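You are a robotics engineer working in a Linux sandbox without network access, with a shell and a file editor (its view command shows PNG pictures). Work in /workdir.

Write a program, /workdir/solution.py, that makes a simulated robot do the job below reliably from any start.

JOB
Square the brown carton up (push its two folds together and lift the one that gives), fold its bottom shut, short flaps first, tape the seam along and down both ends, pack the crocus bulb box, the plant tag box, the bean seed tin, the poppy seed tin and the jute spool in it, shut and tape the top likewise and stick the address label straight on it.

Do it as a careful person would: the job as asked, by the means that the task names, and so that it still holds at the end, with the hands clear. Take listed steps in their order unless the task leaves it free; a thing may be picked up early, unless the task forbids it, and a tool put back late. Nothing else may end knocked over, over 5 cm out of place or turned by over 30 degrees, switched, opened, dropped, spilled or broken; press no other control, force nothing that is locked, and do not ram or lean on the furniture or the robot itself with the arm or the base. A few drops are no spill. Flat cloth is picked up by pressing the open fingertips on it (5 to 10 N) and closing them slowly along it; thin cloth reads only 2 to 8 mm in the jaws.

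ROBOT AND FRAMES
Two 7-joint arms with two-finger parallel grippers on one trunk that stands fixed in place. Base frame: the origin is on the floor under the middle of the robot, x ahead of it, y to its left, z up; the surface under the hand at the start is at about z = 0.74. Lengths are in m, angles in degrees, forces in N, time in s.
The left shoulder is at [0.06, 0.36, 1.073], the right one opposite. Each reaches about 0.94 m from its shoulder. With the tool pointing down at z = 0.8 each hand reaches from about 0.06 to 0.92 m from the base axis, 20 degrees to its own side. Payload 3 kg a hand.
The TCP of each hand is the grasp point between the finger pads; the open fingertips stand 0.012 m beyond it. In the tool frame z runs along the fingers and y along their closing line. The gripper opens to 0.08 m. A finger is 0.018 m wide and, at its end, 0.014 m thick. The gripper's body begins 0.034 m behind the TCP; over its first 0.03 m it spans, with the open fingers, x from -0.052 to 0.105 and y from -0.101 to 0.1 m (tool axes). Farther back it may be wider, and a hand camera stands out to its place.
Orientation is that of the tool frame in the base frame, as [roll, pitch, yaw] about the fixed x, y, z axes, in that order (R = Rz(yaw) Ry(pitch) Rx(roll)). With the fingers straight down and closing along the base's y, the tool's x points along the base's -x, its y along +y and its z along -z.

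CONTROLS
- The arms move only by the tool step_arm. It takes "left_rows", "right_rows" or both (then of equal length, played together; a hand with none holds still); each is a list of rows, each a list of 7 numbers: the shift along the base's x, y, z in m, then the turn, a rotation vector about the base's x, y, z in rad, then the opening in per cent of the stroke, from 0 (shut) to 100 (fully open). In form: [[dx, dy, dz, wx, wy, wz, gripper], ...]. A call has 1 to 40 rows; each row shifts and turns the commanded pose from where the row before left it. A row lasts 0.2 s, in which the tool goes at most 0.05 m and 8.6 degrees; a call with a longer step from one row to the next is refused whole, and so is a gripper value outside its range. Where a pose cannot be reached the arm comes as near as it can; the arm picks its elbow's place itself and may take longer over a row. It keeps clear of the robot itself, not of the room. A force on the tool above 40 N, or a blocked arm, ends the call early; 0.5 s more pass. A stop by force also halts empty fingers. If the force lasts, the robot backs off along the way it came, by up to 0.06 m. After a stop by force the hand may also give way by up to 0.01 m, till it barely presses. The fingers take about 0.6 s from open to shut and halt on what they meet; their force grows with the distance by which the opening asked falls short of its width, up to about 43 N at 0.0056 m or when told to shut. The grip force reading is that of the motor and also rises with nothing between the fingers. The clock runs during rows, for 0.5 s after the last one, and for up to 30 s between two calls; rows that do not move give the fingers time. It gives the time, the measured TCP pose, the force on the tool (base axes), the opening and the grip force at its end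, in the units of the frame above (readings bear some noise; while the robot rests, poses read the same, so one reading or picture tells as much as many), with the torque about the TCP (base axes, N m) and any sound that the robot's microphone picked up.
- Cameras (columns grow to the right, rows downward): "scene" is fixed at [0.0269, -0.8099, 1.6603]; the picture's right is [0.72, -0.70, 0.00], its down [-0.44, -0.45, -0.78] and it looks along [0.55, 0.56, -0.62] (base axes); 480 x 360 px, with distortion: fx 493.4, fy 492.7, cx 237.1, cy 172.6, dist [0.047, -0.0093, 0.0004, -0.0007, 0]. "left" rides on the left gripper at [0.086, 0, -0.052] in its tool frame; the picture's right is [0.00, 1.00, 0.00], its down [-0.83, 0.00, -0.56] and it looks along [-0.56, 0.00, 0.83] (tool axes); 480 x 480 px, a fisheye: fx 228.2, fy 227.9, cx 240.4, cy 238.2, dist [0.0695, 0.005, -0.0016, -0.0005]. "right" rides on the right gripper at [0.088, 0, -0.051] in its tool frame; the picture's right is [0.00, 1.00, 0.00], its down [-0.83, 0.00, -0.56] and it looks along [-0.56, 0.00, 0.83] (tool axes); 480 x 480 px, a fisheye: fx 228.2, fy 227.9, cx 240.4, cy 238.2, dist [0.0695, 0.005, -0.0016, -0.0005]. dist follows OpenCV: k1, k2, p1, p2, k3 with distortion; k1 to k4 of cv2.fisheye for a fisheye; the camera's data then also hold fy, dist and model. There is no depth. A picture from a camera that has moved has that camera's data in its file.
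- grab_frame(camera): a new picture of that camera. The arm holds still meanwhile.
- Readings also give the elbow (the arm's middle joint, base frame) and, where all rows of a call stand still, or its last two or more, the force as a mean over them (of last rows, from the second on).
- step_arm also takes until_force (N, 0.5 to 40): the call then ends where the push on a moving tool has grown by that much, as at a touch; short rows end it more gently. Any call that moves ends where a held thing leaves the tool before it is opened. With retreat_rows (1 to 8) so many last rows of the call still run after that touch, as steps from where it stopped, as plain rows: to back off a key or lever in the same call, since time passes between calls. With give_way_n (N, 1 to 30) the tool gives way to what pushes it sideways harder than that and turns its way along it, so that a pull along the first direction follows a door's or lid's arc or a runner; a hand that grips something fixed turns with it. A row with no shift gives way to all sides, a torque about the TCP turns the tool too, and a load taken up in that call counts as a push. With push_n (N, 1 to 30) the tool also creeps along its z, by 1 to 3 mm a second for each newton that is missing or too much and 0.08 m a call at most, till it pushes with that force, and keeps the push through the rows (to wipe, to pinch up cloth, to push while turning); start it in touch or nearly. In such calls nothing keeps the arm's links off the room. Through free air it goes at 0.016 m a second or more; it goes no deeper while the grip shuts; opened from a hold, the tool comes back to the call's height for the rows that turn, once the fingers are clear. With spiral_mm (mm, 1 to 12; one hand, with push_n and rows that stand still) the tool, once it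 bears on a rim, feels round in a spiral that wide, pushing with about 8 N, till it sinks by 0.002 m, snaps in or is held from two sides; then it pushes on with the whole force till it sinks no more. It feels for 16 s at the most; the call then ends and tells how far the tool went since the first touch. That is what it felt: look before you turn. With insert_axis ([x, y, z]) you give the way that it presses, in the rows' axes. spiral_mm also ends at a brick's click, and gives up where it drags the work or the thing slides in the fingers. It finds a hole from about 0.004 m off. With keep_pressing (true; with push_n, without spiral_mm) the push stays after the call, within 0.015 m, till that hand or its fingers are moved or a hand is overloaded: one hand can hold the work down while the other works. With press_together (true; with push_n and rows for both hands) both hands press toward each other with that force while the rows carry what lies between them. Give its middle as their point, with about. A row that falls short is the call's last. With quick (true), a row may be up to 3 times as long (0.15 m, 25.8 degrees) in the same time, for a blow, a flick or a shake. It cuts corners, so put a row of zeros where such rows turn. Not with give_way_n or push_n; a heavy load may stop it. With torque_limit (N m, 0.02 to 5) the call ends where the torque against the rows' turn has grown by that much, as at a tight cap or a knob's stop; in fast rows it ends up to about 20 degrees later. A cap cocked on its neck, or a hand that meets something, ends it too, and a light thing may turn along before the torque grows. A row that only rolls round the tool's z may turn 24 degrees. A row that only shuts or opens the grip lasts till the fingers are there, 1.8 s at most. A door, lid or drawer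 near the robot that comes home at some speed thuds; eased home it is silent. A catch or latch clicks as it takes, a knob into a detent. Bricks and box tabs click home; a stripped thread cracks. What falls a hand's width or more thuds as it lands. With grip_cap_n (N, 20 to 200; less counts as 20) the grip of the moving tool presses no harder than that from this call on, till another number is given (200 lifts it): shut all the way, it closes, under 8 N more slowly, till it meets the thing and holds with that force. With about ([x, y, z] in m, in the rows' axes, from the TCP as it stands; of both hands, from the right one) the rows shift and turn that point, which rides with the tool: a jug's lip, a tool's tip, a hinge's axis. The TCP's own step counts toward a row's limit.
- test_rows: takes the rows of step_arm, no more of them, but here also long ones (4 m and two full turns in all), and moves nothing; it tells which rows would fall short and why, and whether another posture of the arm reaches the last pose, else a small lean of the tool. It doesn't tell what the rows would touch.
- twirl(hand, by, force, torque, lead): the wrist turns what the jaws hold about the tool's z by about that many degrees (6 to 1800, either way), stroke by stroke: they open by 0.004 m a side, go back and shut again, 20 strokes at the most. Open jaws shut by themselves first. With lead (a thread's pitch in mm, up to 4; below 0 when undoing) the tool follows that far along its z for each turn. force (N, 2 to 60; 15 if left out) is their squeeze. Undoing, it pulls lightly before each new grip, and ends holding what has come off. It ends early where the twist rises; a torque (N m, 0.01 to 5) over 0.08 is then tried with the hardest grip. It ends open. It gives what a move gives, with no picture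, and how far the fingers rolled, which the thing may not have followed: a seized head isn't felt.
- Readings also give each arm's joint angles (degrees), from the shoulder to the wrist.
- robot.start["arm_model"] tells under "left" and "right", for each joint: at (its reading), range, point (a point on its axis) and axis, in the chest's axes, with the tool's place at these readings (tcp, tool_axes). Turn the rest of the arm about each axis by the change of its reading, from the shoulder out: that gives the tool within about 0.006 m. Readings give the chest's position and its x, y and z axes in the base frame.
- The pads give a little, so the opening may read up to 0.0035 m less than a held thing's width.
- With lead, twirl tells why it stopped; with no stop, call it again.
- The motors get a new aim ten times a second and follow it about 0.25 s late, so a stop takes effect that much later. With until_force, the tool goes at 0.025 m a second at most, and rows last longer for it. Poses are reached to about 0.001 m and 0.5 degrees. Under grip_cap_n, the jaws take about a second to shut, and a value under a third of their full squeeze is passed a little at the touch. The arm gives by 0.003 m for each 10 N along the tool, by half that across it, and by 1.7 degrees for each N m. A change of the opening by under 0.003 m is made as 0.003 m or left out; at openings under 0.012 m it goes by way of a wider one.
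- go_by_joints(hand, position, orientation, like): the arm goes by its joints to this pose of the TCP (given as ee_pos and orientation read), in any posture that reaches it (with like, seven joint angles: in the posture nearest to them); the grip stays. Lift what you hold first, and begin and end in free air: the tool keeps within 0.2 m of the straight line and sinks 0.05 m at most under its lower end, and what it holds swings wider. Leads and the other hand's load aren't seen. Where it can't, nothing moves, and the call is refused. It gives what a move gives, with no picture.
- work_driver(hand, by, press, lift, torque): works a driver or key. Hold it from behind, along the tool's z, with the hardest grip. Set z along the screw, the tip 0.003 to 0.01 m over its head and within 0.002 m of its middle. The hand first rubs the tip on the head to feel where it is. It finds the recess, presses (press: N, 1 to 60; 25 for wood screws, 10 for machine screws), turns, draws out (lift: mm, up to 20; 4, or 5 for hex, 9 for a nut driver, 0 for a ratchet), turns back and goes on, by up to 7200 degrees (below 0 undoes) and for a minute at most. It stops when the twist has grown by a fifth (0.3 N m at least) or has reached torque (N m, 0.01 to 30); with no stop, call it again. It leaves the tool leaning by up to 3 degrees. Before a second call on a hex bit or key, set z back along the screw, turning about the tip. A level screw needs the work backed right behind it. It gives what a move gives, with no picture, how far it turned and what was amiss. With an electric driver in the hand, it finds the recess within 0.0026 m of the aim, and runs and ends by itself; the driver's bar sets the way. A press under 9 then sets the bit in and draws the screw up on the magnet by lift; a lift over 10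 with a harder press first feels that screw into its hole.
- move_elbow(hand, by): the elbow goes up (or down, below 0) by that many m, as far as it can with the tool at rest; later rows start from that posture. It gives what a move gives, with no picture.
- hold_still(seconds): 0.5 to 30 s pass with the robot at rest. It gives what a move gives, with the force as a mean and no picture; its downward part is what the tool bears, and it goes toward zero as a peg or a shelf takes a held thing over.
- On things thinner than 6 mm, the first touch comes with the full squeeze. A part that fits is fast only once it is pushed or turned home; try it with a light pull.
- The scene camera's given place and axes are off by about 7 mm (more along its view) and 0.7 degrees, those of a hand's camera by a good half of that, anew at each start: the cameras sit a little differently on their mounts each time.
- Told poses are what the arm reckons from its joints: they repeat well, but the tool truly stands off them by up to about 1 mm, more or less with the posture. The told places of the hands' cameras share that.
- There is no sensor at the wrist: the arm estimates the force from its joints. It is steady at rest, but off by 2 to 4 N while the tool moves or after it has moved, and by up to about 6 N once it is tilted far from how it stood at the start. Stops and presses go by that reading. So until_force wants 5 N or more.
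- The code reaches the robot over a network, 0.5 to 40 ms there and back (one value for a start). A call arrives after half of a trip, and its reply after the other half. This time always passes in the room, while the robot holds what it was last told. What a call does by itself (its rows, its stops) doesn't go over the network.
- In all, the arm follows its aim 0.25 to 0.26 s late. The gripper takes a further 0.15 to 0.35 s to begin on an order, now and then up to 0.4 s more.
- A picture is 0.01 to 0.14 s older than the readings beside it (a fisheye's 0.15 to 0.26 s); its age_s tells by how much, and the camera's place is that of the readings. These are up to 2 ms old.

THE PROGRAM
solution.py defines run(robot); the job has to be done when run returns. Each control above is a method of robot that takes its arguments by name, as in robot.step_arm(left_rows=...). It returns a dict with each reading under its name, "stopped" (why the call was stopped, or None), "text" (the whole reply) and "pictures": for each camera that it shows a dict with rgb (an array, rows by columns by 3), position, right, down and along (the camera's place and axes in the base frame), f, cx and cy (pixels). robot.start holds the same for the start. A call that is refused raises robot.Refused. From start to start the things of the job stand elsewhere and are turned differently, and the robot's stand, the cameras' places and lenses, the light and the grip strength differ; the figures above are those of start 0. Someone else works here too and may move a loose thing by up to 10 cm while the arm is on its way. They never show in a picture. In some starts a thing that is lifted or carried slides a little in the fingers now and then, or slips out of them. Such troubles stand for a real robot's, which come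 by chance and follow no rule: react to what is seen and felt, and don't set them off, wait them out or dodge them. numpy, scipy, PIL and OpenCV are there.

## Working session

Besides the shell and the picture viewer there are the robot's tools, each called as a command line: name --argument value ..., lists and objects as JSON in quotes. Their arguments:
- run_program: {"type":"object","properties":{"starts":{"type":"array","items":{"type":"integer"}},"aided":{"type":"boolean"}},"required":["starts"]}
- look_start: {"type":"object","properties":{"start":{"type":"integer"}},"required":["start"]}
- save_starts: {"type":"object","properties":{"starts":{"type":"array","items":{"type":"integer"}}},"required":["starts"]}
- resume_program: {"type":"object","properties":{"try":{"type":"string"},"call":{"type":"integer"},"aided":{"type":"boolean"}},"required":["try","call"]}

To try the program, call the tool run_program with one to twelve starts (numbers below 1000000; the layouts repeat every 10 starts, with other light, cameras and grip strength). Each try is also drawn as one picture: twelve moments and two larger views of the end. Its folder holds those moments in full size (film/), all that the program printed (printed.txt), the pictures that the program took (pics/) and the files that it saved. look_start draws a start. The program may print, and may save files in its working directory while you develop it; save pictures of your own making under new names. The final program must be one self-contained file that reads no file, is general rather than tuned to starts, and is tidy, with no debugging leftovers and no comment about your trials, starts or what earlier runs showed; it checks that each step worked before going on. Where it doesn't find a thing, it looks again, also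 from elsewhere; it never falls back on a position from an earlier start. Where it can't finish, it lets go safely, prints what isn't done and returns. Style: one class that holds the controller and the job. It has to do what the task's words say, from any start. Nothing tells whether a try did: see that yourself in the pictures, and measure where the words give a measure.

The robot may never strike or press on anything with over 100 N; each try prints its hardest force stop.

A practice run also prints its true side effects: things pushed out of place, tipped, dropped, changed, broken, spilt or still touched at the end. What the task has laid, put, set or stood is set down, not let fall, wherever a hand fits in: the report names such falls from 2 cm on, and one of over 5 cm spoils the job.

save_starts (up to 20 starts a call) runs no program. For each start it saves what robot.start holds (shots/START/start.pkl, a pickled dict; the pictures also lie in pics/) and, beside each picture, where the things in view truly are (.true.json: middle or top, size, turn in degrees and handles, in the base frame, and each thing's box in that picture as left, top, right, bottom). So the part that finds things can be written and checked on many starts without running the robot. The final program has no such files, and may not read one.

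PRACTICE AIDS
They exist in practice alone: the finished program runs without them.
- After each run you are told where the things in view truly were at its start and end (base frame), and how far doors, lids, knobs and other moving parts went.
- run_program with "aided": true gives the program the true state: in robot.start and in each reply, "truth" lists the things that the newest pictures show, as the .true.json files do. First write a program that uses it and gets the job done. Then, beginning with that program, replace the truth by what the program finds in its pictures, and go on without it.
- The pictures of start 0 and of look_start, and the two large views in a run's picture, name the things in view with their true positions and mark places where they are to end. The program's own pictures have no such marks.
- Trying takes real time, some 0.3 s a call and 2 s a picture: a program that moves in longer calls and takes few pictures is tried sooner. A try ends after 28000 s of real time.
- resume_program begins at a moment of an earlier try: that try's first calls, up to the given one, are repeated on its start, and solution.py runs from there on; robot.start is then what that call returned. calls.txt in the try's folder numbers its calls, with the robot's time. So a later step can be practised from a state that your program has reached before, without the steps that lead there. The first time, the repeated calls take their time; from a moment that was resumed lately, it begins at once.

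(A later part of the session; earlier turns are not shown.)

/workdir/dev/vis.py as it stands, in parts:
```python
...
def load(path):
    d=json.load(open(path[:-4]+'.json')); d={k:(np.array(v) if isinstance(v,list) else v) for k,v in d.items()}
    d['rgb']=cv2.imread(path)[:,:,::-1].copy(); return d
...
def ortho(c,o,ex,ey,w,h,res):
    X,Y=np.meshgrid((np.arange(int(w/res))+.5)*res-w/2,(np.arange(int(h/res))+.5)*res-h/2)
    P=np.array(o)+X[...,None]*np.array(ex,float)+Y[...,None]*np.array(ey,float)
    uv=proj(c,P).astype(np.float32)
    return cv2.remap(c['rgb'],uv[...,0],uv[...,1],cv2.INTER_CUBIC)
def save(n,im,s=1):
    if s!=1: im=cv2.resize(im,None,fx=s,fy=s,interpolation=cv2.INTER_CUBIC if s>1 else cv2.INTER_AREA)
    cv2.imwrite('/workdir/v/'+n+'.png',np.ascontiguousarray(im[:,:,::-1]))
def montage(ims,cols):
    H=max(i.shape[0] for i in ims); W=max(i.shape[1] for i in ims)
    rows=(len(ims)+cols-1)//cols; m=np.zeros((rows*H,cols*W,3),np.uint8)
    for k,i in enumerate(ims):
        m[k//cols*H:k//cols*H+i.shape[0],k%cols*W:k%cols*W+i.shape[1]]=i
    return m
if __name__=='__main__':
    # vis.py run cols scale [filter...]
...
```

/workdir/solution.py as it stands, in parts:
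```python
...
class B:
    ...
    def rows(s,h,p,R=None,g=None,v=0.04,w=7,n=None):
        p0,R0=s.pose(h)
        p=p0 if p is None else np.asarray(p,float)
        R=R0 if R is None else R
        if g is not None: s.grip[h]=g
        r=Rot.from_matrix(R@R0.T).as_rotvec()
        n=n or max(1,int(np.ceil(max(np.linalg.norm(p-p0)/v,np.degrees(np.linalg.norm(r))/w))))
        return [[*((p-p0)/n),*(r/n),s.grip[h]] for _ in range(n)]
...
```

View /workdir/v/a.png

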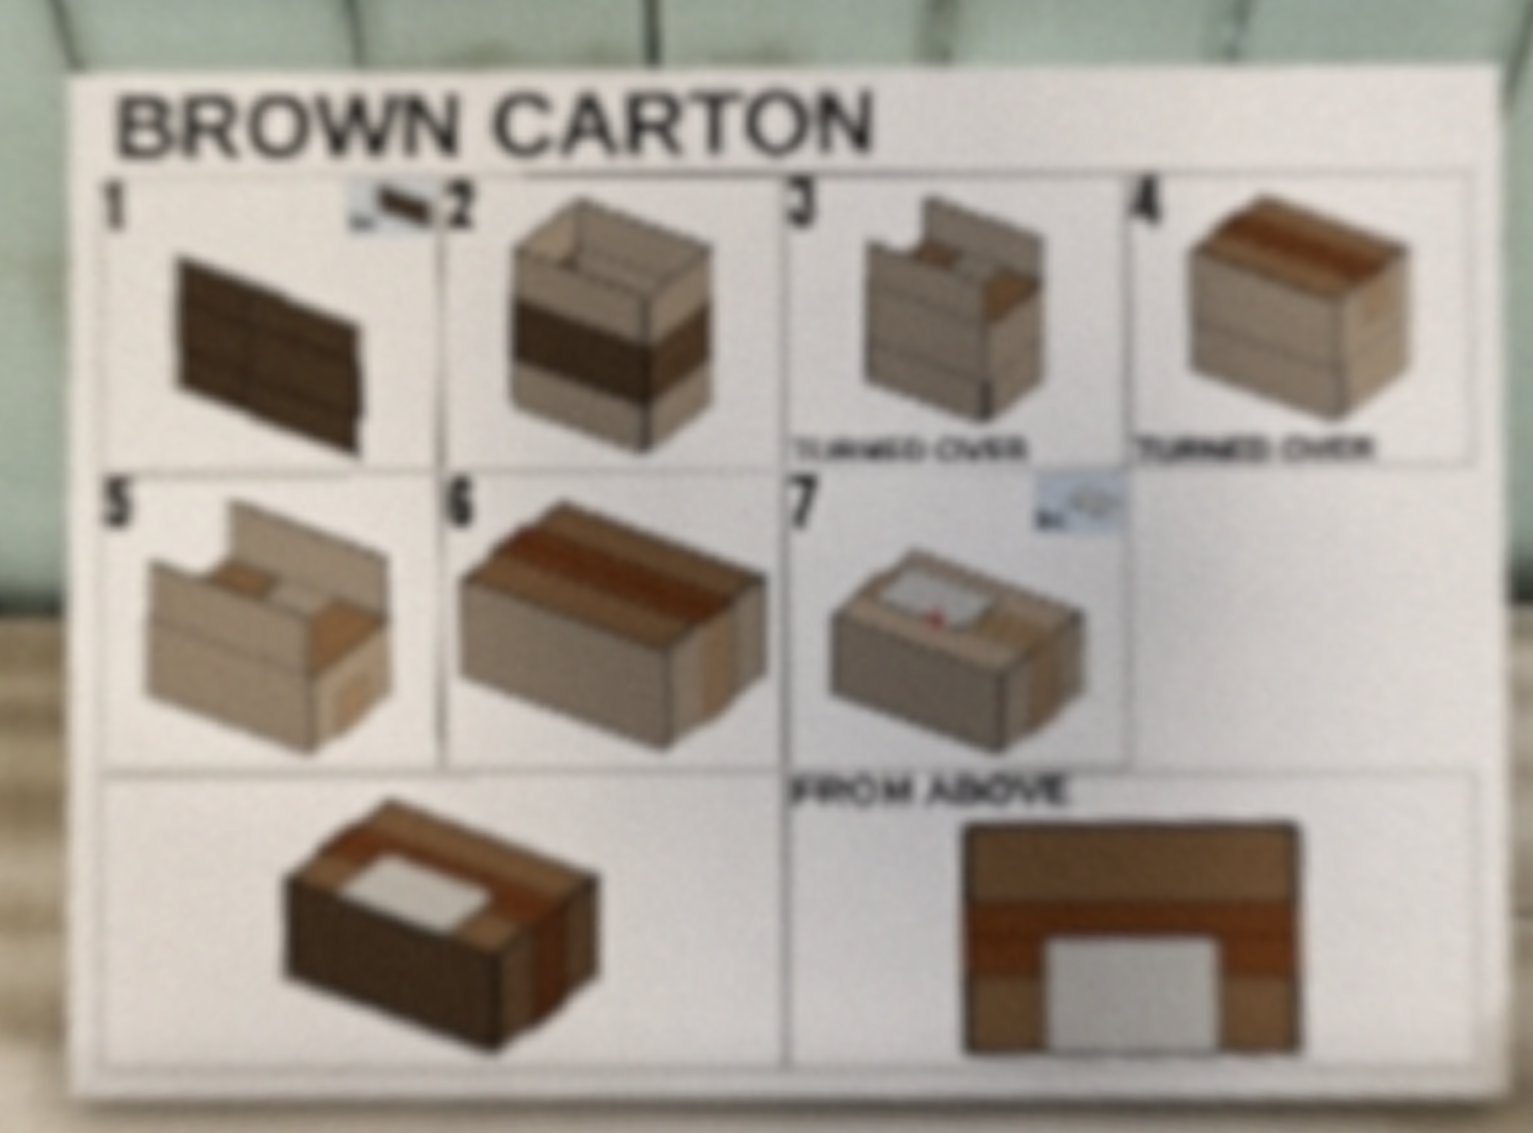

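```bash
cd /workdir; sed -i 's/int(w\/res)/round(w\/res)/; s/int(h\/res)/round(h\/res)/' dev/vis.py
python3 - <<'EOF'
s=open('/workdir/dev/vis.py').read()
s=s.replace("if __name__","""def grid(im,x0,y0,res,step):
    im=im.copy();H,W=im.shape[:2]
    for x in np.arange(-1.5,1.5,step):
        u=int((x-x0)/res+W/2)
        if 0<=u<W: im[::3,u]=(0,255,255); cv2.putText(im,'%d'%round(x*1000),(u+2,12),0,0.45,(255,255,0),1)
    for y in np.arange(-1.5,1.5,step):
        v=int(-(y-y0)/res+H/2)
        if 0<=v<H: im[v,::3]=(0,255,255); cv2.putText(im,'%d'%round(y*1000),(2,v-2),0,0.45,(255,255,0),1)
    return im
if __name__""")
open('/workdir/dev/vis.py','w').write(s)
EOF
python3 - <<'EOF'
import sys; sys.path.insert(0,'/workdir/dev')
from vis import *
G=np.array([0.729,-0.527,0]); a=np.radians(24); ex=np.array([np.cos(a),np.sin(a),0]); ey=np.array([-np.sin(a),np.cos(a),0])
c=load('/workdir/runs/004_start0/pics/004_right.png')
A=grid(ortho(c,G+[0,0,0.793],ex,-ey,0.36,0.16,0.0002),0,0,0.0002,0.02)
ims=[]
for n in ['006','008']:
    c=load('/workdir/runs/004_start0/pics/%s_right.png'%n)
    im=ortho(c,G+ex*0.125-ey*0.03+[0,0,0.794],ex,-ey,0.09,0.08,0.0001)
    im=(255*(im/255.)**0.6).astype(np.uint8)
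    ims.append(grid(im,0.125,-0.03,0.0001,0.01))
save('a',np.vstack([A,np.hstack(ims)]),0.8)
EOF
```

```text
(no output)
```

View /workdir/v/a.png

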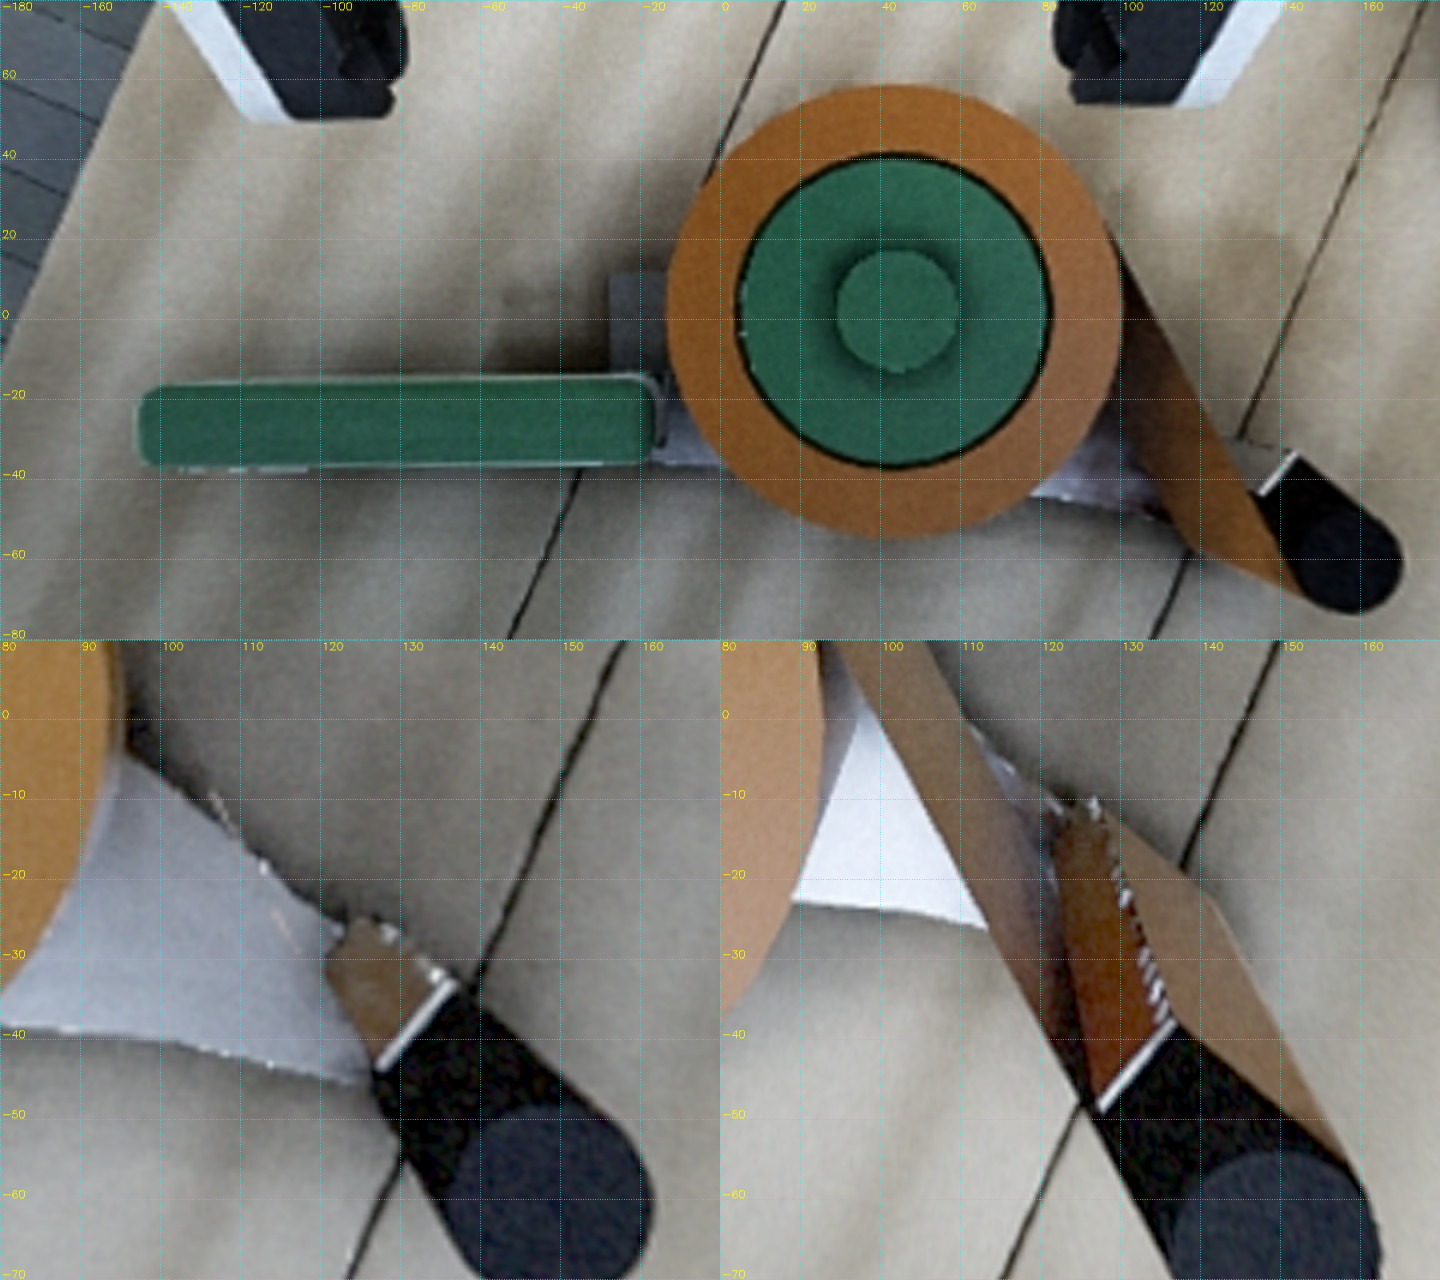

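```bash
cd /workdir
cat > dev/base.py <<'EOF'
import numpy as np, cv2, time
from scipy.spatial.transform import Rotation as Rot

def unit(v):
    v=np.asarray(v,float); return v/np.linalg.norm(v)
def frame(z, x=None, y=None):
    z=unit(z)
    if x is not None:
        x=np.asarray(x,float); x=unit(x-z*(x@z)); y=np.cross(z,x)
    else:
        y=np.asarray(y,float); y=unit(y-z*(y@z)); x=np.cross(y,z)
    return np.column_stack([x,y,z])
def rv(v): return Rot.from_rotvec(v).as_matrix()
def Rz(d): return rv([0,0,np.radians(d)])
def Ry(d): return rv([0,np.radians(d),0])
def Rx(d): return rv([np.radians(d),0,0])
def A(*a): return np.array(a,float)
def sind(a): return np.sin(np.radians(a))
def cosd(a): return np.cos(np.radians(a))
DOWN=frame([0,0,-1],x=[-1,0,0])
np.set_printoptions(precision=4,suppress=True,linewidth=200)
L,R_='left','right'
class B:
    def __init__(s,robot):
        s.r=robot; s.last=robot.start; s.cmd={}; s.grip={}; s.T={}
        for h in (L,R_):
            s.cmd[h]=s.pose(h); w=s.last[h+'_grip_width']
            s.grip[h]=0 if s.last[h+'_finger_force']>8 else min(100,max(0,w/0.08*100))
        s.note(s.last)
    def note(s,o):
        for e in o.get('truth',[]): s.T[e['name'].replace('brown carton ','')]=e
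    def pose(s,h):
        return np.array(s.last[h+'_ee_pos']), Rot.from_euler('xyz',s.last[h+'_orientation'],degrees=True).as_matrix()
    def go(s,left=None,right=None,v=0.04,w=7,quiet=False,**k):
        """each hand: a waypoint (p,R[,g]) or list of them; lists have equal length"""
        W={h:([x] if isinstance(x,tuple) else list(x)) for h,x in ((L,left),(R_,right)) if x is not None}
        cur={h:s.cmd[h] for h in W}; rows={h:[] for h in W}; ends={h:[] for h in W}
        for i in range(max(len(x) for x in W.values())):
            d={}; n=1
            for h in W:
                x=W[h][min(i,len(W[h])-1)]
                p=cur[h][0] if x[0] is None else np.asarray(x[0],float); Q=cur[h][1] if len(x)<2 or x[1] is None else x[1]
                if len(x)>2 and x[2] is not None: s.grip[h]=x[2]
                r=Rot.from_matrix(Q@cur[h][1].T).as_rotvec(); d[h]=(p-cur[h][0],r)
                n=max(n,int(np.ceil(max(np.linalg.norm(d[h][0])/v,np.degrees(np.linalg.norm(r))/w)-1e-6)))
            for h in W:
                for j in range(n):
                    rows[h].append([float(x) for x in (*(d[h][0]/n),*(d[h][1]/n),s.grip[h])])
                    cur[h]=(cur[h][0]+d[h][0]/n,rv(d[h][1]/n)@cur[h][1]); ends[h].append(cur[h])
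        N=len(next(iter(rows.values())))
        for i in range(0,N,40):
            o=s.last=s.r.step_arm(**{h+'_rows':rows[h][i:i+40] for h in W},**k); s.note(o)
            for h in W: s.cmd[h]=ends[h][min(i+39,N-1)]
            want=dict(s.cmd)
            extra=[l for l in o['text'].split('\n') if not any(l.startswith(x) for x in ('time','left_','right_','chest','left joints','right joints'))]
            if extra: print('   !!',extra)
            if o['stopped'] or 'push_n' in k or 'give_way_n' in k:
                for h in W: s.cmd[h]=s.pose(h)
            if o['stopped']: break
        if not quiet:
          for h in W:
            q,Q=s.pose(h); p,Rr=want[h]
            print(h[0],'t',o['time'],q,'e',np.round((q-p)*1000,1),round(np.degrees(Rot.from_matrix(Q@Rr.T).magnitude()),1),'F',o[h+'_contact_force'],'w',o[h+'_grip_width'],[round(x) for x in o[h+'_joint angles']])
        return o
    def move(s,h,p,R=None,g=None,**k): return s.go(**{h:(p,R,g)},**k)
    def rel(s,h,d,**k): return s.move(h,s.cmd[h][0]+d,**k)
    def pic(s,c):
        o=s.r.grab_frame(camera=c); s.note(o); s.fresh=[e['name'].replace('brown carton ','') for e in o.get('truth',[])]; return o['pictures'][c]
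    def state(s,c='scene'):
        s.pic(c)
        print('  S:',{n.replace(' flap',''):s.T[n]['now'] for n in sorted(s.fresh) if 'now' in s.T[n]},[(n,s.T[n]['centre'],s.T[n]['yaw'],s.T[n]['tilt']) for n in s.fresh if n in('brown carton',)])
    def campose(s,campos,target,up=(0,0,1)):
        a=unit(np.array(target)-np.array(campos))
        C=frame(a,y=np.array(up,float))
        T=np.column_stack([[0,1,0],unit([-0.8265,0,-0.563]),unit([-0.563,0,0.8265])])
        R=C@T.T
        return np.array(campos)-R@np.array([0.087,0,-0.052]),R
    def look(s,h,campos,target,up=(0,0,1)):
        s.move(h,*s.campose(campos,target,up))
        return s.pic(h)
EOF
cat > dev/e1.py <<'EOF'
def run(robot):
    b=B(robot)
    b.move(R_,[0.58,-0.3,1.05])
    P=A(0.58,0.10,0.95)
    b.move(L,P,DOWN)
    b.look(R_,[0.58,-0.16,1.0],[0.58,0.10,1.0])
    b.move(L,P,Rz(-90)@DOWN); b.pic(R_)
    b.move(L,P,Rz(-90)@DOWN,0); b.pic(R_)
    b.move(L,P,Rz(45)@DOWN,0); b.pic(R_)
    b.move(L,P,DOWN,100)
    b.move(L,A(0.58,0.0,1.0),Rx(-90)@DOWN,100); b.pic(R_)
    b.move(L,A(0.58,-0.05,1.0),Rx(-90)@DOWN,0); b.pic(R_)
EOF
cat dev/base.py dev/e1.py > solution.py
```

```text
(no output)
```

run_program --starts '[0]'

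```text
start 0: the program ran to its end; ended at 24 s after 15 calls; force stops 0; side effects: none; picture: runs/005_start0/film.png
truly, at the start (base frame, m): brown carton middle [0.654, -0.068, 0.742], turned -94.0 degrees; crocus bulb box middle [0.714, 0.325, 0.76], turned -13.0 degrees; brown carton inside top [0.61, -0.065, 0.818], turned -94.0 degrees; plant tag box middle [0.835, 0.181, 0.752], turned -32.0 degrees; bean seed tin middle [0.621, 0.165, 0.756], turned -88.0 degrees; poppy seed tin middle [0.894, 0.074, 0.754], turned -84.0 degrees; jute spool middle [0.742, 0.123, 0.76], turned 45.0 degrees; address label middle [0.91, -0.312, 0.815], turned -73.0 degrees; brown carton back bottom flap middle [0.554, -0.211, 0.751], turned to 0.0 degrees (shut 90.0, open 0.0); brown carton back wall middle [0.643, -0.218, 0.751], turned to 178.0 degrees (shut 90.0, open 0.0); brown carton right bottom flap middle [0.555, -0.246, 0.744], turned to -0.0 degrees (shut 90.0, open 0.0); brown carton right wall middle [0.64, -0.253, 0.744], turned to 2.0 degrees (shut 90.0, open 0.0); brown carton front bottom flap middle [0.565, -0.062, 0.742], turned to 0.0 degrees (shut 90.0, open 0.0); brown carton left bottom flap middle [0.572, -0.027, 0.748], turned to 0.0 degrees (shut 90.0, open 0.0); brown carton back top flap middle [0.731, -0.224, 0.751], turned to 0.0 degrees (shut 90.0, open 0.0); brown carton left wall middle [0.657, -0.033, 0.748], turned to 2.0 degrees (shut 90.0, open 0.0)
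truly, at the end (base frame, m): brown carton middle [0.654, -0.068, 0.742], turned -94.0 degrees; crocus bulb box middle [0.714, 0.325, 0.76], turned -13.0 degrees; brown carton inside top [0.61, -0.065, 0.818], turned -94.0 degrees; plant tag box middle [0.835, 0.181, 0.752], turned -32.0 degrees; bean seed tin middle [0.621, 0.165, 0.756], turned -88.0 degrees; poppy seed tin middle [0.894, 0.074, 0.754], turned -84.0 degrees; jute spool middle [0.742, 0.123, 0.76], turned 45.0 degrees; address label middle [0.91, -0.312, 0.815], turned -73.0 degrees; brown carton left bottom flap middle [0.572, -0.027, 0.748], turned to 0.0 degrees (shut 90.0, open 0.0); brown carton front bottom flap middle [0.565, -0.062, 0.742], turned to 0.0 degrees (shut 90.0, open 0.0); brown carton left wall middle [0.657, -0.033, 0.748], turned to 2.0 degrees (shut 90.0, open 0.0); brown carton back bottom flap middle [0.554, -0.211, 0.751], turned to 0.0 degrees (shut 90.0, open 0.0); brown carton left top flap middle [0.741, -0.04, 0.748], turned to 0.0 degrees (shut 90.0, open 0.0); brown carton front top flap middle [0.743, -0.075, 0.742], turned to 0.0 degrees (shut 90.0, open 0.0); brown carton back wall middle [0.643, -0.218, 0.751], turned to 178.0 degrees (shut 90.0, open 0.0); brown carton right bottom flap middle [0.555, -0.246, 0.744], turned to -0.0 degrees (shut 90.0, open 0.0)
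truly, parts that move: brown carton back bottom flap turns from 90 (shut) to 0 (open) degrees: 0 at the start, 0 to 0 on the way, 0 at the end; brown carton back wall turns from 90 (shut) to 0 (open) degrees: 178 at the start, 178 to 178 on the way, 178 at the end; brown carton right bottom flap turns from 90 (shut) to 0 (open) degrees: -0 at the start, -0 to -0 on the way, -0 at the end; brown carton right wall turns from 90 (shut) to 0 (open) degrees: 2 at the start, 2 to 2 on the way, 2 at the end; brown carton front bottom flap turns from 90 (shut) to 0 (open) degrees: 0 at the start, 0 to 0 on the way, 0 at the end; brown carton left bottom flap turns from 90 (shut) to 0 (open) degrees: 0 at the start, 0 to 0 on the way, 0 at the end; brown carton back top flap turns from 90 (shut) to 0 (open) degrees: 0 at the start, 0 to 0 on the way, 0 at the end; brown carton left wall turns from 90 (shut) to 0 (open) degrees: 2 at the start, 2 to 2 on the way, 2 at the end
r t 1.4 [ 0.5797 -0.2997  1.0498] e [-0.3  0.3 -0.2] 0.1 F [0.5, -0.5, 0.2] w 0.08 [9, -3, -3, 125, 0, 58, 7]
l t 3.6 [0.5803 0.101  0.9499] e [ 0.3  1.  -0.1] 0.0 F [0.1, 2.2, -0.1] w 0.08 [16, 14, 10, 119, -4, 47, 29]
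r t 7.2 [ 0.579  -0.0667  1.043 ] e [-1.   1.3  0.4] 0.3 F [2.5, -3.0, 1.4] w 0.08 [21, 7, -2, 123, 72, 56, -119]
l t 11.1 [0.5796 0.1003 0.9499] e [-0.4  0.3 -0.1] 0.4 F [-0.2, 1.7, -1.1] w 0.08 [7, 15, 20, 119, -7, 47, -58]
l t 12.7 [0.5796 0.1004 0.95  ] e [-0.4  0.4  0. ] 0.4 F [-0.3, 1.6, -1.1] w 0.0 [7, 15, 20, 119, -7, 47, -58]
l t 17.2 [0.5794 0.0996 0.9502] e [-0.6 -0.4  0.2] 0.3 F [1.8, 1.9, 1.1] w 0.0 [22, 14, 5, 119, -2, 47, 73]
l t 19.2 [0.5799 0.0997 0.9499] e [-0.1 -0.3 -0.1] 0.2 F [2.1, 1.1, 0.2] w 0.0796 [17, 14, 10, 119, -3, 47, 29]
l t 22.4 [ 0.5792 -0.0002  0.9996] e [-0.8 -0.2 -0.4] 0.2 F [2.7, 0.7, 0.2] w 0.0796 [-11, 26, 31, 120, 97, 69, -57]
l t 23.8 [ 0.5799 -0.0503  0.9991] e [-0.1 -0.3 -0.9] 0.3 F [3.2, 1.4, -0.7] w 0.0 [-6, 30, 33, 116, 100, 64, -57]
```

```bash
cd /workdir; ls runs/005_start0/pics/*.png; python3 - <<'EOF'
import sys; sys.path.insert(0,'/workdir/dev')
from vis import *
fs=[f for f in sorted(glob.glob('/workdir/runs/005_start0/pics/*_right.png'))][1:]
P=np.array([0.58,0.1,0.95]); ims=[]
res=0.0005
for f in fs[:3]:
    ims.append(grid(ortho(load(f),P+[0,0,0.09],[1,0,0],[0,0,-1],0.3,0.3,res),0,0.09,res,0.02))
ims.append(grid(ortho(load(fs[4]),[0.58,0.045,1.0],[1,0,0],[0,0,-1],0.3,0.3,res),0,0,res,0.02))
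ims.append(grid(ortho(load(fs[5]),[0.58,-0.062,1.0],[1,0,0],[0,0,-1],0.12,0.12,0.0002),0,0,0.0002,0.01))
ims.append(grid(ortho(load(fs[5]),[0.58,-0.005,1.0],[1,0,0],[0,0,-1],0.3,0.3,res),0,0,res,0.02))
save('a',montage(ims,3))
EOF
```

```text
runs/005_start0/pics/000_left.png
runs/005_start0/pics/000_right.png
runs/005_start0/pics/000_scene.png
runs/005_start0/pics/005_right.png
runs/005_start0/pics/007_right.png
runs/005_start0/pics/010_right.png
runs/005_start0/pics/012_right.png
runs/005_start0/pics/016_right.png
runs/005_start0/pics/018_right.png
```

View /workdir/v/a.png

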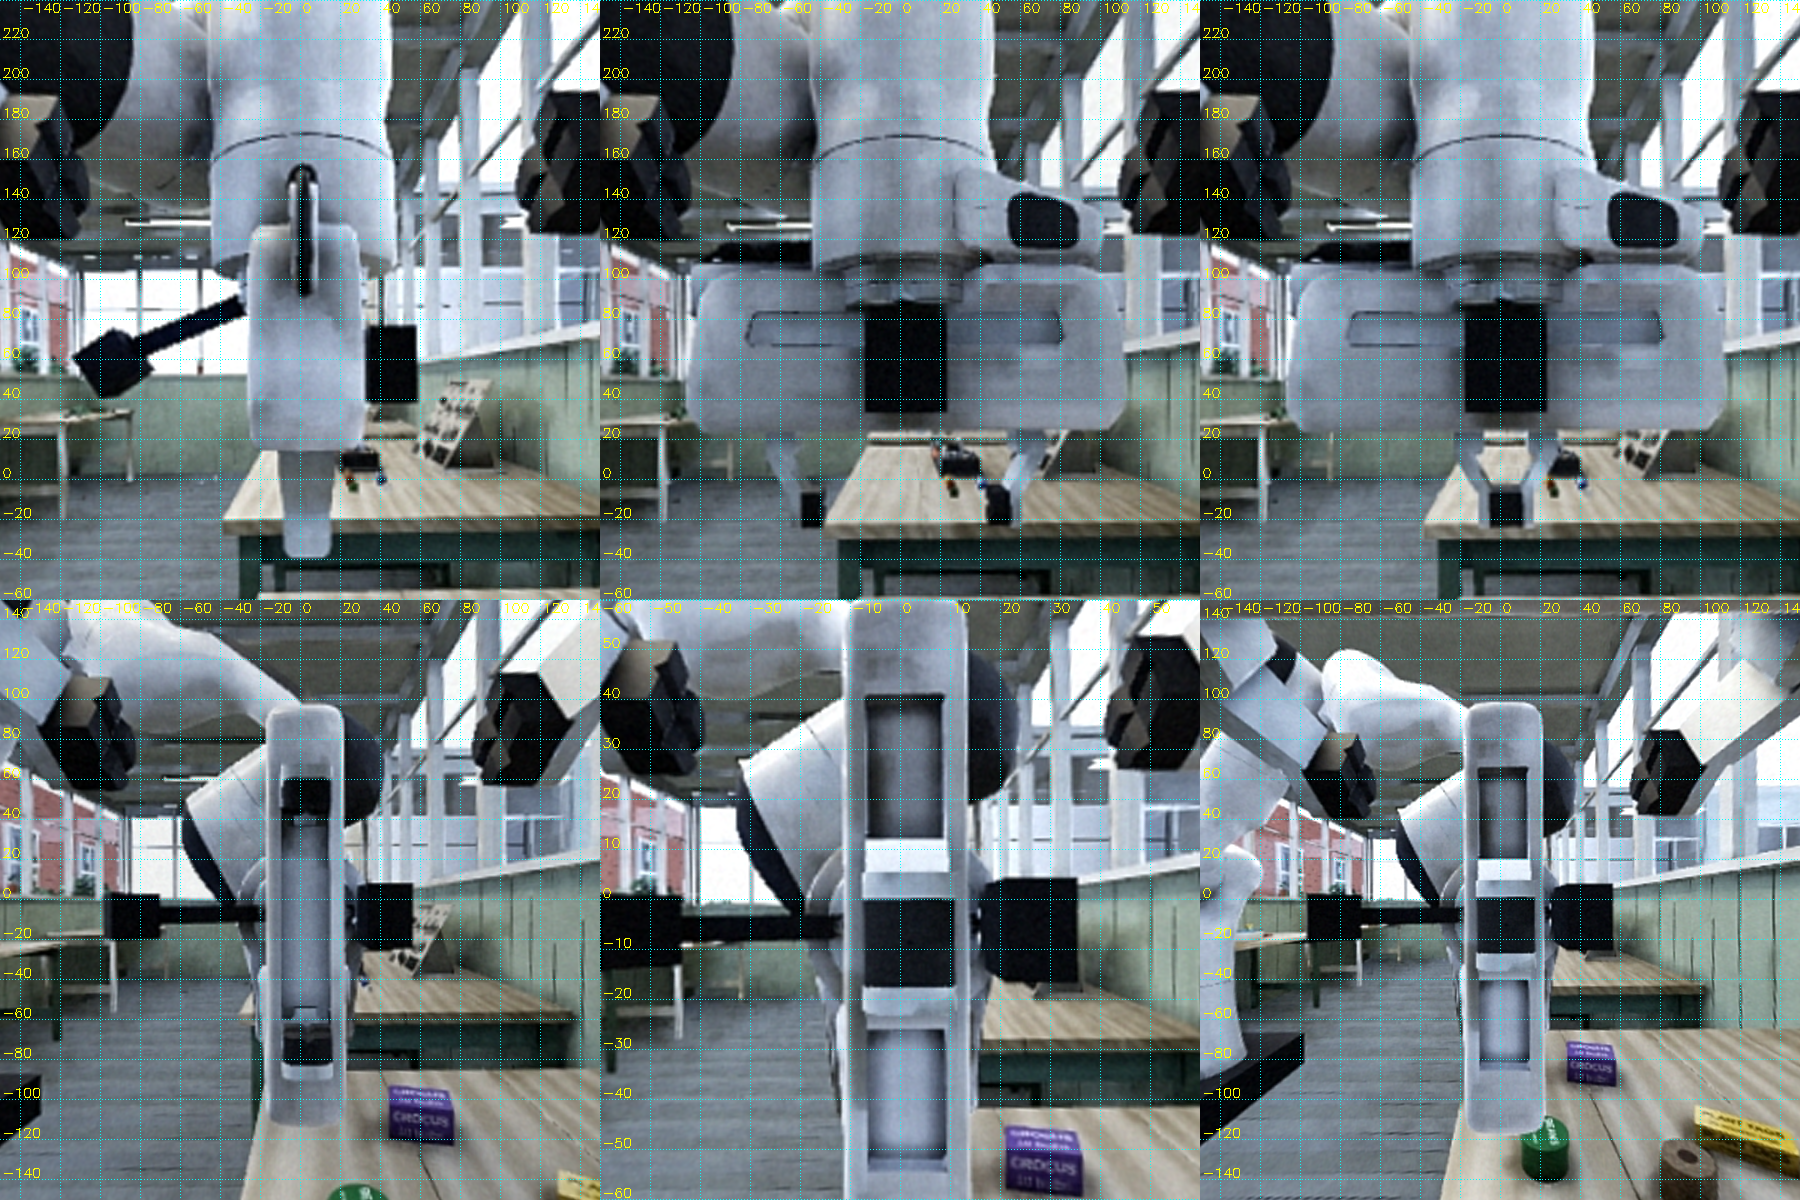

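```bash
cd /workdir
cat > dev/e1.py <<'EOF'
def run(robot):
    b=B(robot)
    C=A(0.626,-0.173,0.74); Q=Rz(-84+90); w=Q[:,0]; u=-Q[:,1]; up=A(0,0,1)
    # left: camera to the inner side, tilted outward
    RL=frame(u*sind(45)-up*cosd(45),x=u+up)
    RR=frame(-up,x=-u)
    RR=frame(-up,x=u)
    tipL=C-u*(0.11+0.010)+up*0.009
    pL=tipL-RL[:,2]*0.012
    def arc(th,d=0): return C+u*(0.11+0.15*cosd(th)+0.009+0.003+d)+up*(max(0.002,0.15*sind(th)-0.008)+0.012)
    b.go(left=(pL+up*0.1-u*0.005,RL,70),right=(arc(2,0.008)+up*0.1,RR,70))
    b.go(left=(pL-u*0.005,RL,70),right=(arc(2,0.008),RR,70),v=0.02)
    b.state('left')
    b.go(left=(pL,RL),right=(arc(2,0.0),RR),v=0.002)
    b.state('scene')
    for th in (6,10,15,20,30):
        b.go(right=(arc(th),RR),v=0.004)
        b.state('scene')
    b.go(right=(arc(20,0.01),RR),v=0.004); b.state()
    b.go(right=(arc(2,0.008),RR),v=0.004); b.state()
    b.go(right=[(arc(t),RR) for t in range(2,61,4)],v=0.01); b.state()
    b.go(right=[(arc(t,0.008),RR) for t in range(58,1,-4)],v=0.01); b.state()
    b.go(right=[(arc(t),RR) for t in range(2,79,4)],v=0.01); b.state()
    b.go(right=[(arc(t,0.008),RR) for t in range(78,1,-4)],v=0.01); b.state()
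    robot.hold_still(seconds=10); b.state()
EOF
cat dev/base.py dev/e1.py > solution.py
```

```text
(no output)
```

run_program --starts '[6]' --aided true

```text
start 6: the program ran to its end; ended at 58 s after 29 calls; force stops 0; side effects: none; picture: runs/006_start6/film.png
truly, at the start (base frame, m): brown carton middle [0.626, -0.173, 0.742], turned -84.0 degrees; crocus bulb box middle [0.869, -0.008, 0.76], turned -49.0 degrees; brown carton inside top [0.582, -0.178, 0.818], turned -84.0 degrees; plant tag box middle [0.745, 0.189, 0.752], turned 18.0 degrees; bean seed tin middle [0.597, 0.163, 0.756], turned 68.0 degrees; poppy seed tin middle [0.841, 0.138, 0.754], turned 164.0 degrees; jute spool middle [0.836, -0.171, 0.76], turned 46.0 degrees; address label middle [0.922, -0.396, 0.815], turned -90.0 degrees; brown carton back bottom flap middle [0.554, -0.332, 0.751], turned to 0.0 degrees (shut 90.0, open 0.0); brown carton front bottom flap middle [0.538, -0.183, 0.742], turned to 0.0 degrees (shut 90.0, open 0.0); brown carton left bottom flap middle [0.538, -0.147, 0.748], turned to 0.0 degrees (shut 90.0, open 0.0); brown carton back wall middle [0.642, -0.322, 0.751], turned to 178.0 degrees (shut 90.0, open 0.0); brown carton left top flap middle [0.707, -0.129, 0.748], turned to 0.0 degrees (shut 90.0, open 0.0); brown carton left wall middle [0.622, -0.138, 0.748], turned to 2.0 degrees (shut 90.0, open 0.0); brown carton right wall middle [0.646, -0.357, 0.744], turned to 2.0 degrees (shut 90.0, open 0.0); brown carton front top flap middle [0.714, -0.163, 0.742], turned to 0.0 degrees (shut 90.0, open 0.0)
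truly, at the end (base frame, m): brown carton middle [0.626, -0.173, 0.742], turned -84.0 degrees; crocus bulb box middle [0.869, -0.008, 0.76], turned -49.0 degrees; brown carton inside top [0.582, -0.178, 0.818], turned -84.0 degrees; plant tag box middle [0.745, 0.189, 0.752], turned 18.0 degrees; bean seed tin middle [0.597, 0.163, 0.756], turned 68.0 degrees; poppy seed tin middle [0.841, 0.138, 0.754], turned 164.0 degrees; jute spool middle [0.836, -0.171, 0.76], turned 46.0 degrees; address label middle [0.922, -0.396, 0.815], turned -90.0 degrees; brown carton left wall middle [0.622, -0.138, 0.748], turned to 2.0 degrees (shut 90.0, open 0.0); brown carton right wall middle [0.646, -0.357, 0.744], turned to 2.0 degrees (shut 90.0, open 0.0); brown carton left bottom flap middle [0.538, -0.147, 0.748], turned to 0.0 degrees (shut 90.0, open 0.0); brown carton left top flap middle [0.707, -0.129, 0.748], turned to 0.0 degrees (shut 90.0, open 0.0); brown carton right bottom flap middle [0.562, -0.366, 0.744], turned to -0.0 degrees (shut 90.0, open 0.0); brown carton right top flap middle [0.73, -0.348, 0.744], turned to -0.0 degrees (shut 90.0, open 0.0); brown carton back wall middle [0.642, -0.322, 0.751], turned to 178.0 degrees (shut 90.0, open 0.0); brown carton back bottom flap middle [0.554, -0.332, 0.751], turned to 0.0 degrees (shut 90.0, open 0.0)
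truly, parts that move: brown carton back bottom flap turns from 90 (shut) to 0 (open) degrees: 0 at the start, 0 to 0 on the way, 0 at the end; brown carton front bottom flap turns from 90 (shut) to 0 (open) degrees: 0 at the start, 0 to 0 on the way, 0 at the end; brown carton left bottom flap turns from 90 (shut) to 0 (open) degrees: 0 at the start, 0 to 0 on the way, 0 at the end; brown carton back wall turns from 90 (shut) to 0 (open) degrees: 178 at the start, 178 to 178 on the way, 178 at the end; brown carton left top flap turns from 90 (shut) to 0 (open) degrees: 0 at the start, 0 to 0 on the way, 0 at the end; brown carton left wall turns from 90 (shut) to 0 (open) degrees: 2 at the start, 2 to 2 on the way, 2 at the end; brown carton right wall turns from 90 (shut) to 0 (open) degrees: 2 at the start, 2 to 2 on the way, 2 at the end; brown carton front top flap turns from 90 (shut) to 0 (open) degrees: 0 at the start, 0 to 0 on the way, 0 at the end
]
r t 13.3 [ 0.6525 -0.4232  0.8186] e [ 0.2  0.3 -0.4] 0.3 F [-1.4, 0.9, -0.2] w 0.0559 [-3, 30, -3, 117, 2, 33, -104]
  S: {'back bottom': 0.0, 'back top': 0.0, 'back wall': 178.0, 'front bottom': 0.0, 'left bottom': 0.0, 'left top': 0.0, 'left wall': 2.0, 'right wall': 2.0} [('brown carton', [0.626, -0.173, 0.742], -84.0, 0)]
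r t 15.5 [ 0.6547 -0.4438  0.7943] e [ 0.2  0.7 -1. ] 0.3 F [0.0, 1.6, 2.0] w 0.0559 [-6, 34, -2, 115, 2, 31, -106]
  S: {'back bottom': 0.0, 'back top': 0.0, 'back wall': 178.0, 'front bottom': 0.0, 'front top': 0.0, 'left bottom': 0.0, 'left top': 0.0, 'left wall': 2.0} [('brown carton', [0.626, -0.173, 0.742], -84.0, 0)]
r t 18.2 [ 0.6565 -0.4507  0.7525] e [ 1.2  0.7 -1.5] 0.3 F [-0.4, 0.8, 0.6] w 0.0559 [-7, 40, -2, 113, 2, 28, -106]
  S: {'back bottom': 0.0, 'back top': 0.0, 'back wall': 178.0, 'front bottom': 0.0, 'front top': 0.0, 'left bottom': 0.0, 'left top': 0.0, 'left wall': 2.0} [('brown carton', [0.626, -0.173, 0.742], -84.0, 0)]
r t 24.4 [ 0.6472 -0.3729  0.8699] e [ 0.1  0.5 -1.3] 0.3 F [0.0, 0.1, -0.2] w 0.0559 [0, 23, -1, 119, 0, 38, -98]
  S: {'back bottom': 0.0, 'back top': 0.0, 'back wall': 178.0, 'front bottom': 0.0, 'left bottom': 0.0, 'left top': 0.0, 'left wall': 2.0, 'right wall': 2.0} [('brown carton', [0.626, -0.173, 0.742], -84.0, 0)]
r t 30.6 [ 0.6554 -0.4509  0.753 ] e [ 0.1  0.5 -1. ] 0.3 F [-0.1, 2.4, 0.8] w 0.0559 [-7, 40, -2, 113, 2, 28, -106]
  S: {'back bottom': 0.0, 'back top': 0.0, 'back wall': 178.0, 'front bottom': 0.0, 'front top': 0.0, 'left bottom': 0.0, 'left top': 0.0, 'left wall': 2.0} [('brown carton', [0.626, -0.173, 0.742], -84.0, 0)]
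r t 38.7 [ 0.6424 -0.3245  0.8895] e [ 0.4  0.8 -1.2] 0.3 F [-1.1, 0.9, 0.4] w 0.0559 [5, 20, -1, 120, 0, 40, -93]
  S: {'back bottom': 0.0, 'back wall': 178.0, 'front bottom': 0.0, 'front top': 0.0, 'left bottom': 0.0, 'left top': 0.0, 'left wall': 2.0, 'right wall': 2.0} [('brown carton', [0.626, -0.173, 0.742], -84.0, 0)]
r t 46.9 [ 0.6558 -0.4509  0.7532] e [ 0.5  0.5 -0.8] 0.3 F [1.1, 2.2, 0.8] w 0.0559 [-6, 40, -3, 113, 4, 28, -107]
  S: {'back bottom': 0.0, 'back top': 0.0, 'back wall': 178.0, 'front bottom': 0.0, 'front top': 0.0, 'left bottom': 0.0, 'left top': 0.0, 'left wall': 2.0} [('brown carton', [0.626, -0.173, 0.742], -84.0, 0)]
  S: {'back bottom': 0.0, 'back top': 0.0, 'back wall': 178.0, 'front bottom': 0.0, 'front top': 0.0, 'left bottom': 0.0, 'left top': 0.0, 'left wall': 2.0} [('brown carton', [0.626, -0.173, 0.742], -84.0, 0)]
```

```bash
cd /workdir; cat > dev/e1.py <<'EOF'
def run(robot):
    b=B(robot)
    C=A(0.626,-0.173,0.74); Q=Rz(-84+90); w=Q[:,0]; u=-Q[:,1]; up=A(0,0,1)
    RL=frame(u*sind(45)-up*cosd(45),x=u+up)
    RR=frame(-up,x=u)
    tipL=C-u*(0.11+0.010)+up*0.008
    pL=tipL-RL[:,2]*0.012
    def arc(th,d=0): return C+u*(0.11+0.15*cosd(th)+0.009+0.003+d)+up*(max(0.002,0.15*sind(th)-0.008)+0.012)
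    b.go(left=(pL+up*0.1-u*0.005,RL,70),right=(arc(2,0.008)+up*0.1,RR,70),quiet=True)
    b.go(left=(pL-u*0.005,RL,70),right=(arc(2,0.008),RR,70),v=0.02,quiet=True)
    b.go(left=(pL+u*0.002,RL),right=(arc(2,0.0),RR),v=0.002)
    b.pic('left'); b.pic('right')
    for i in range(1,7):
        b.go(right=(arc(2,-0.002*i),RR),v=0.004)
        b.state('left')
    for i in range(1,5):
        b.go(right=(arc(2,-0.012)+up*0.01*i,RR),v=0.004)
        b.state('left')
EOF
cat dev/base.py dev/e1.py > solution.py
```

```text
(no output)
```

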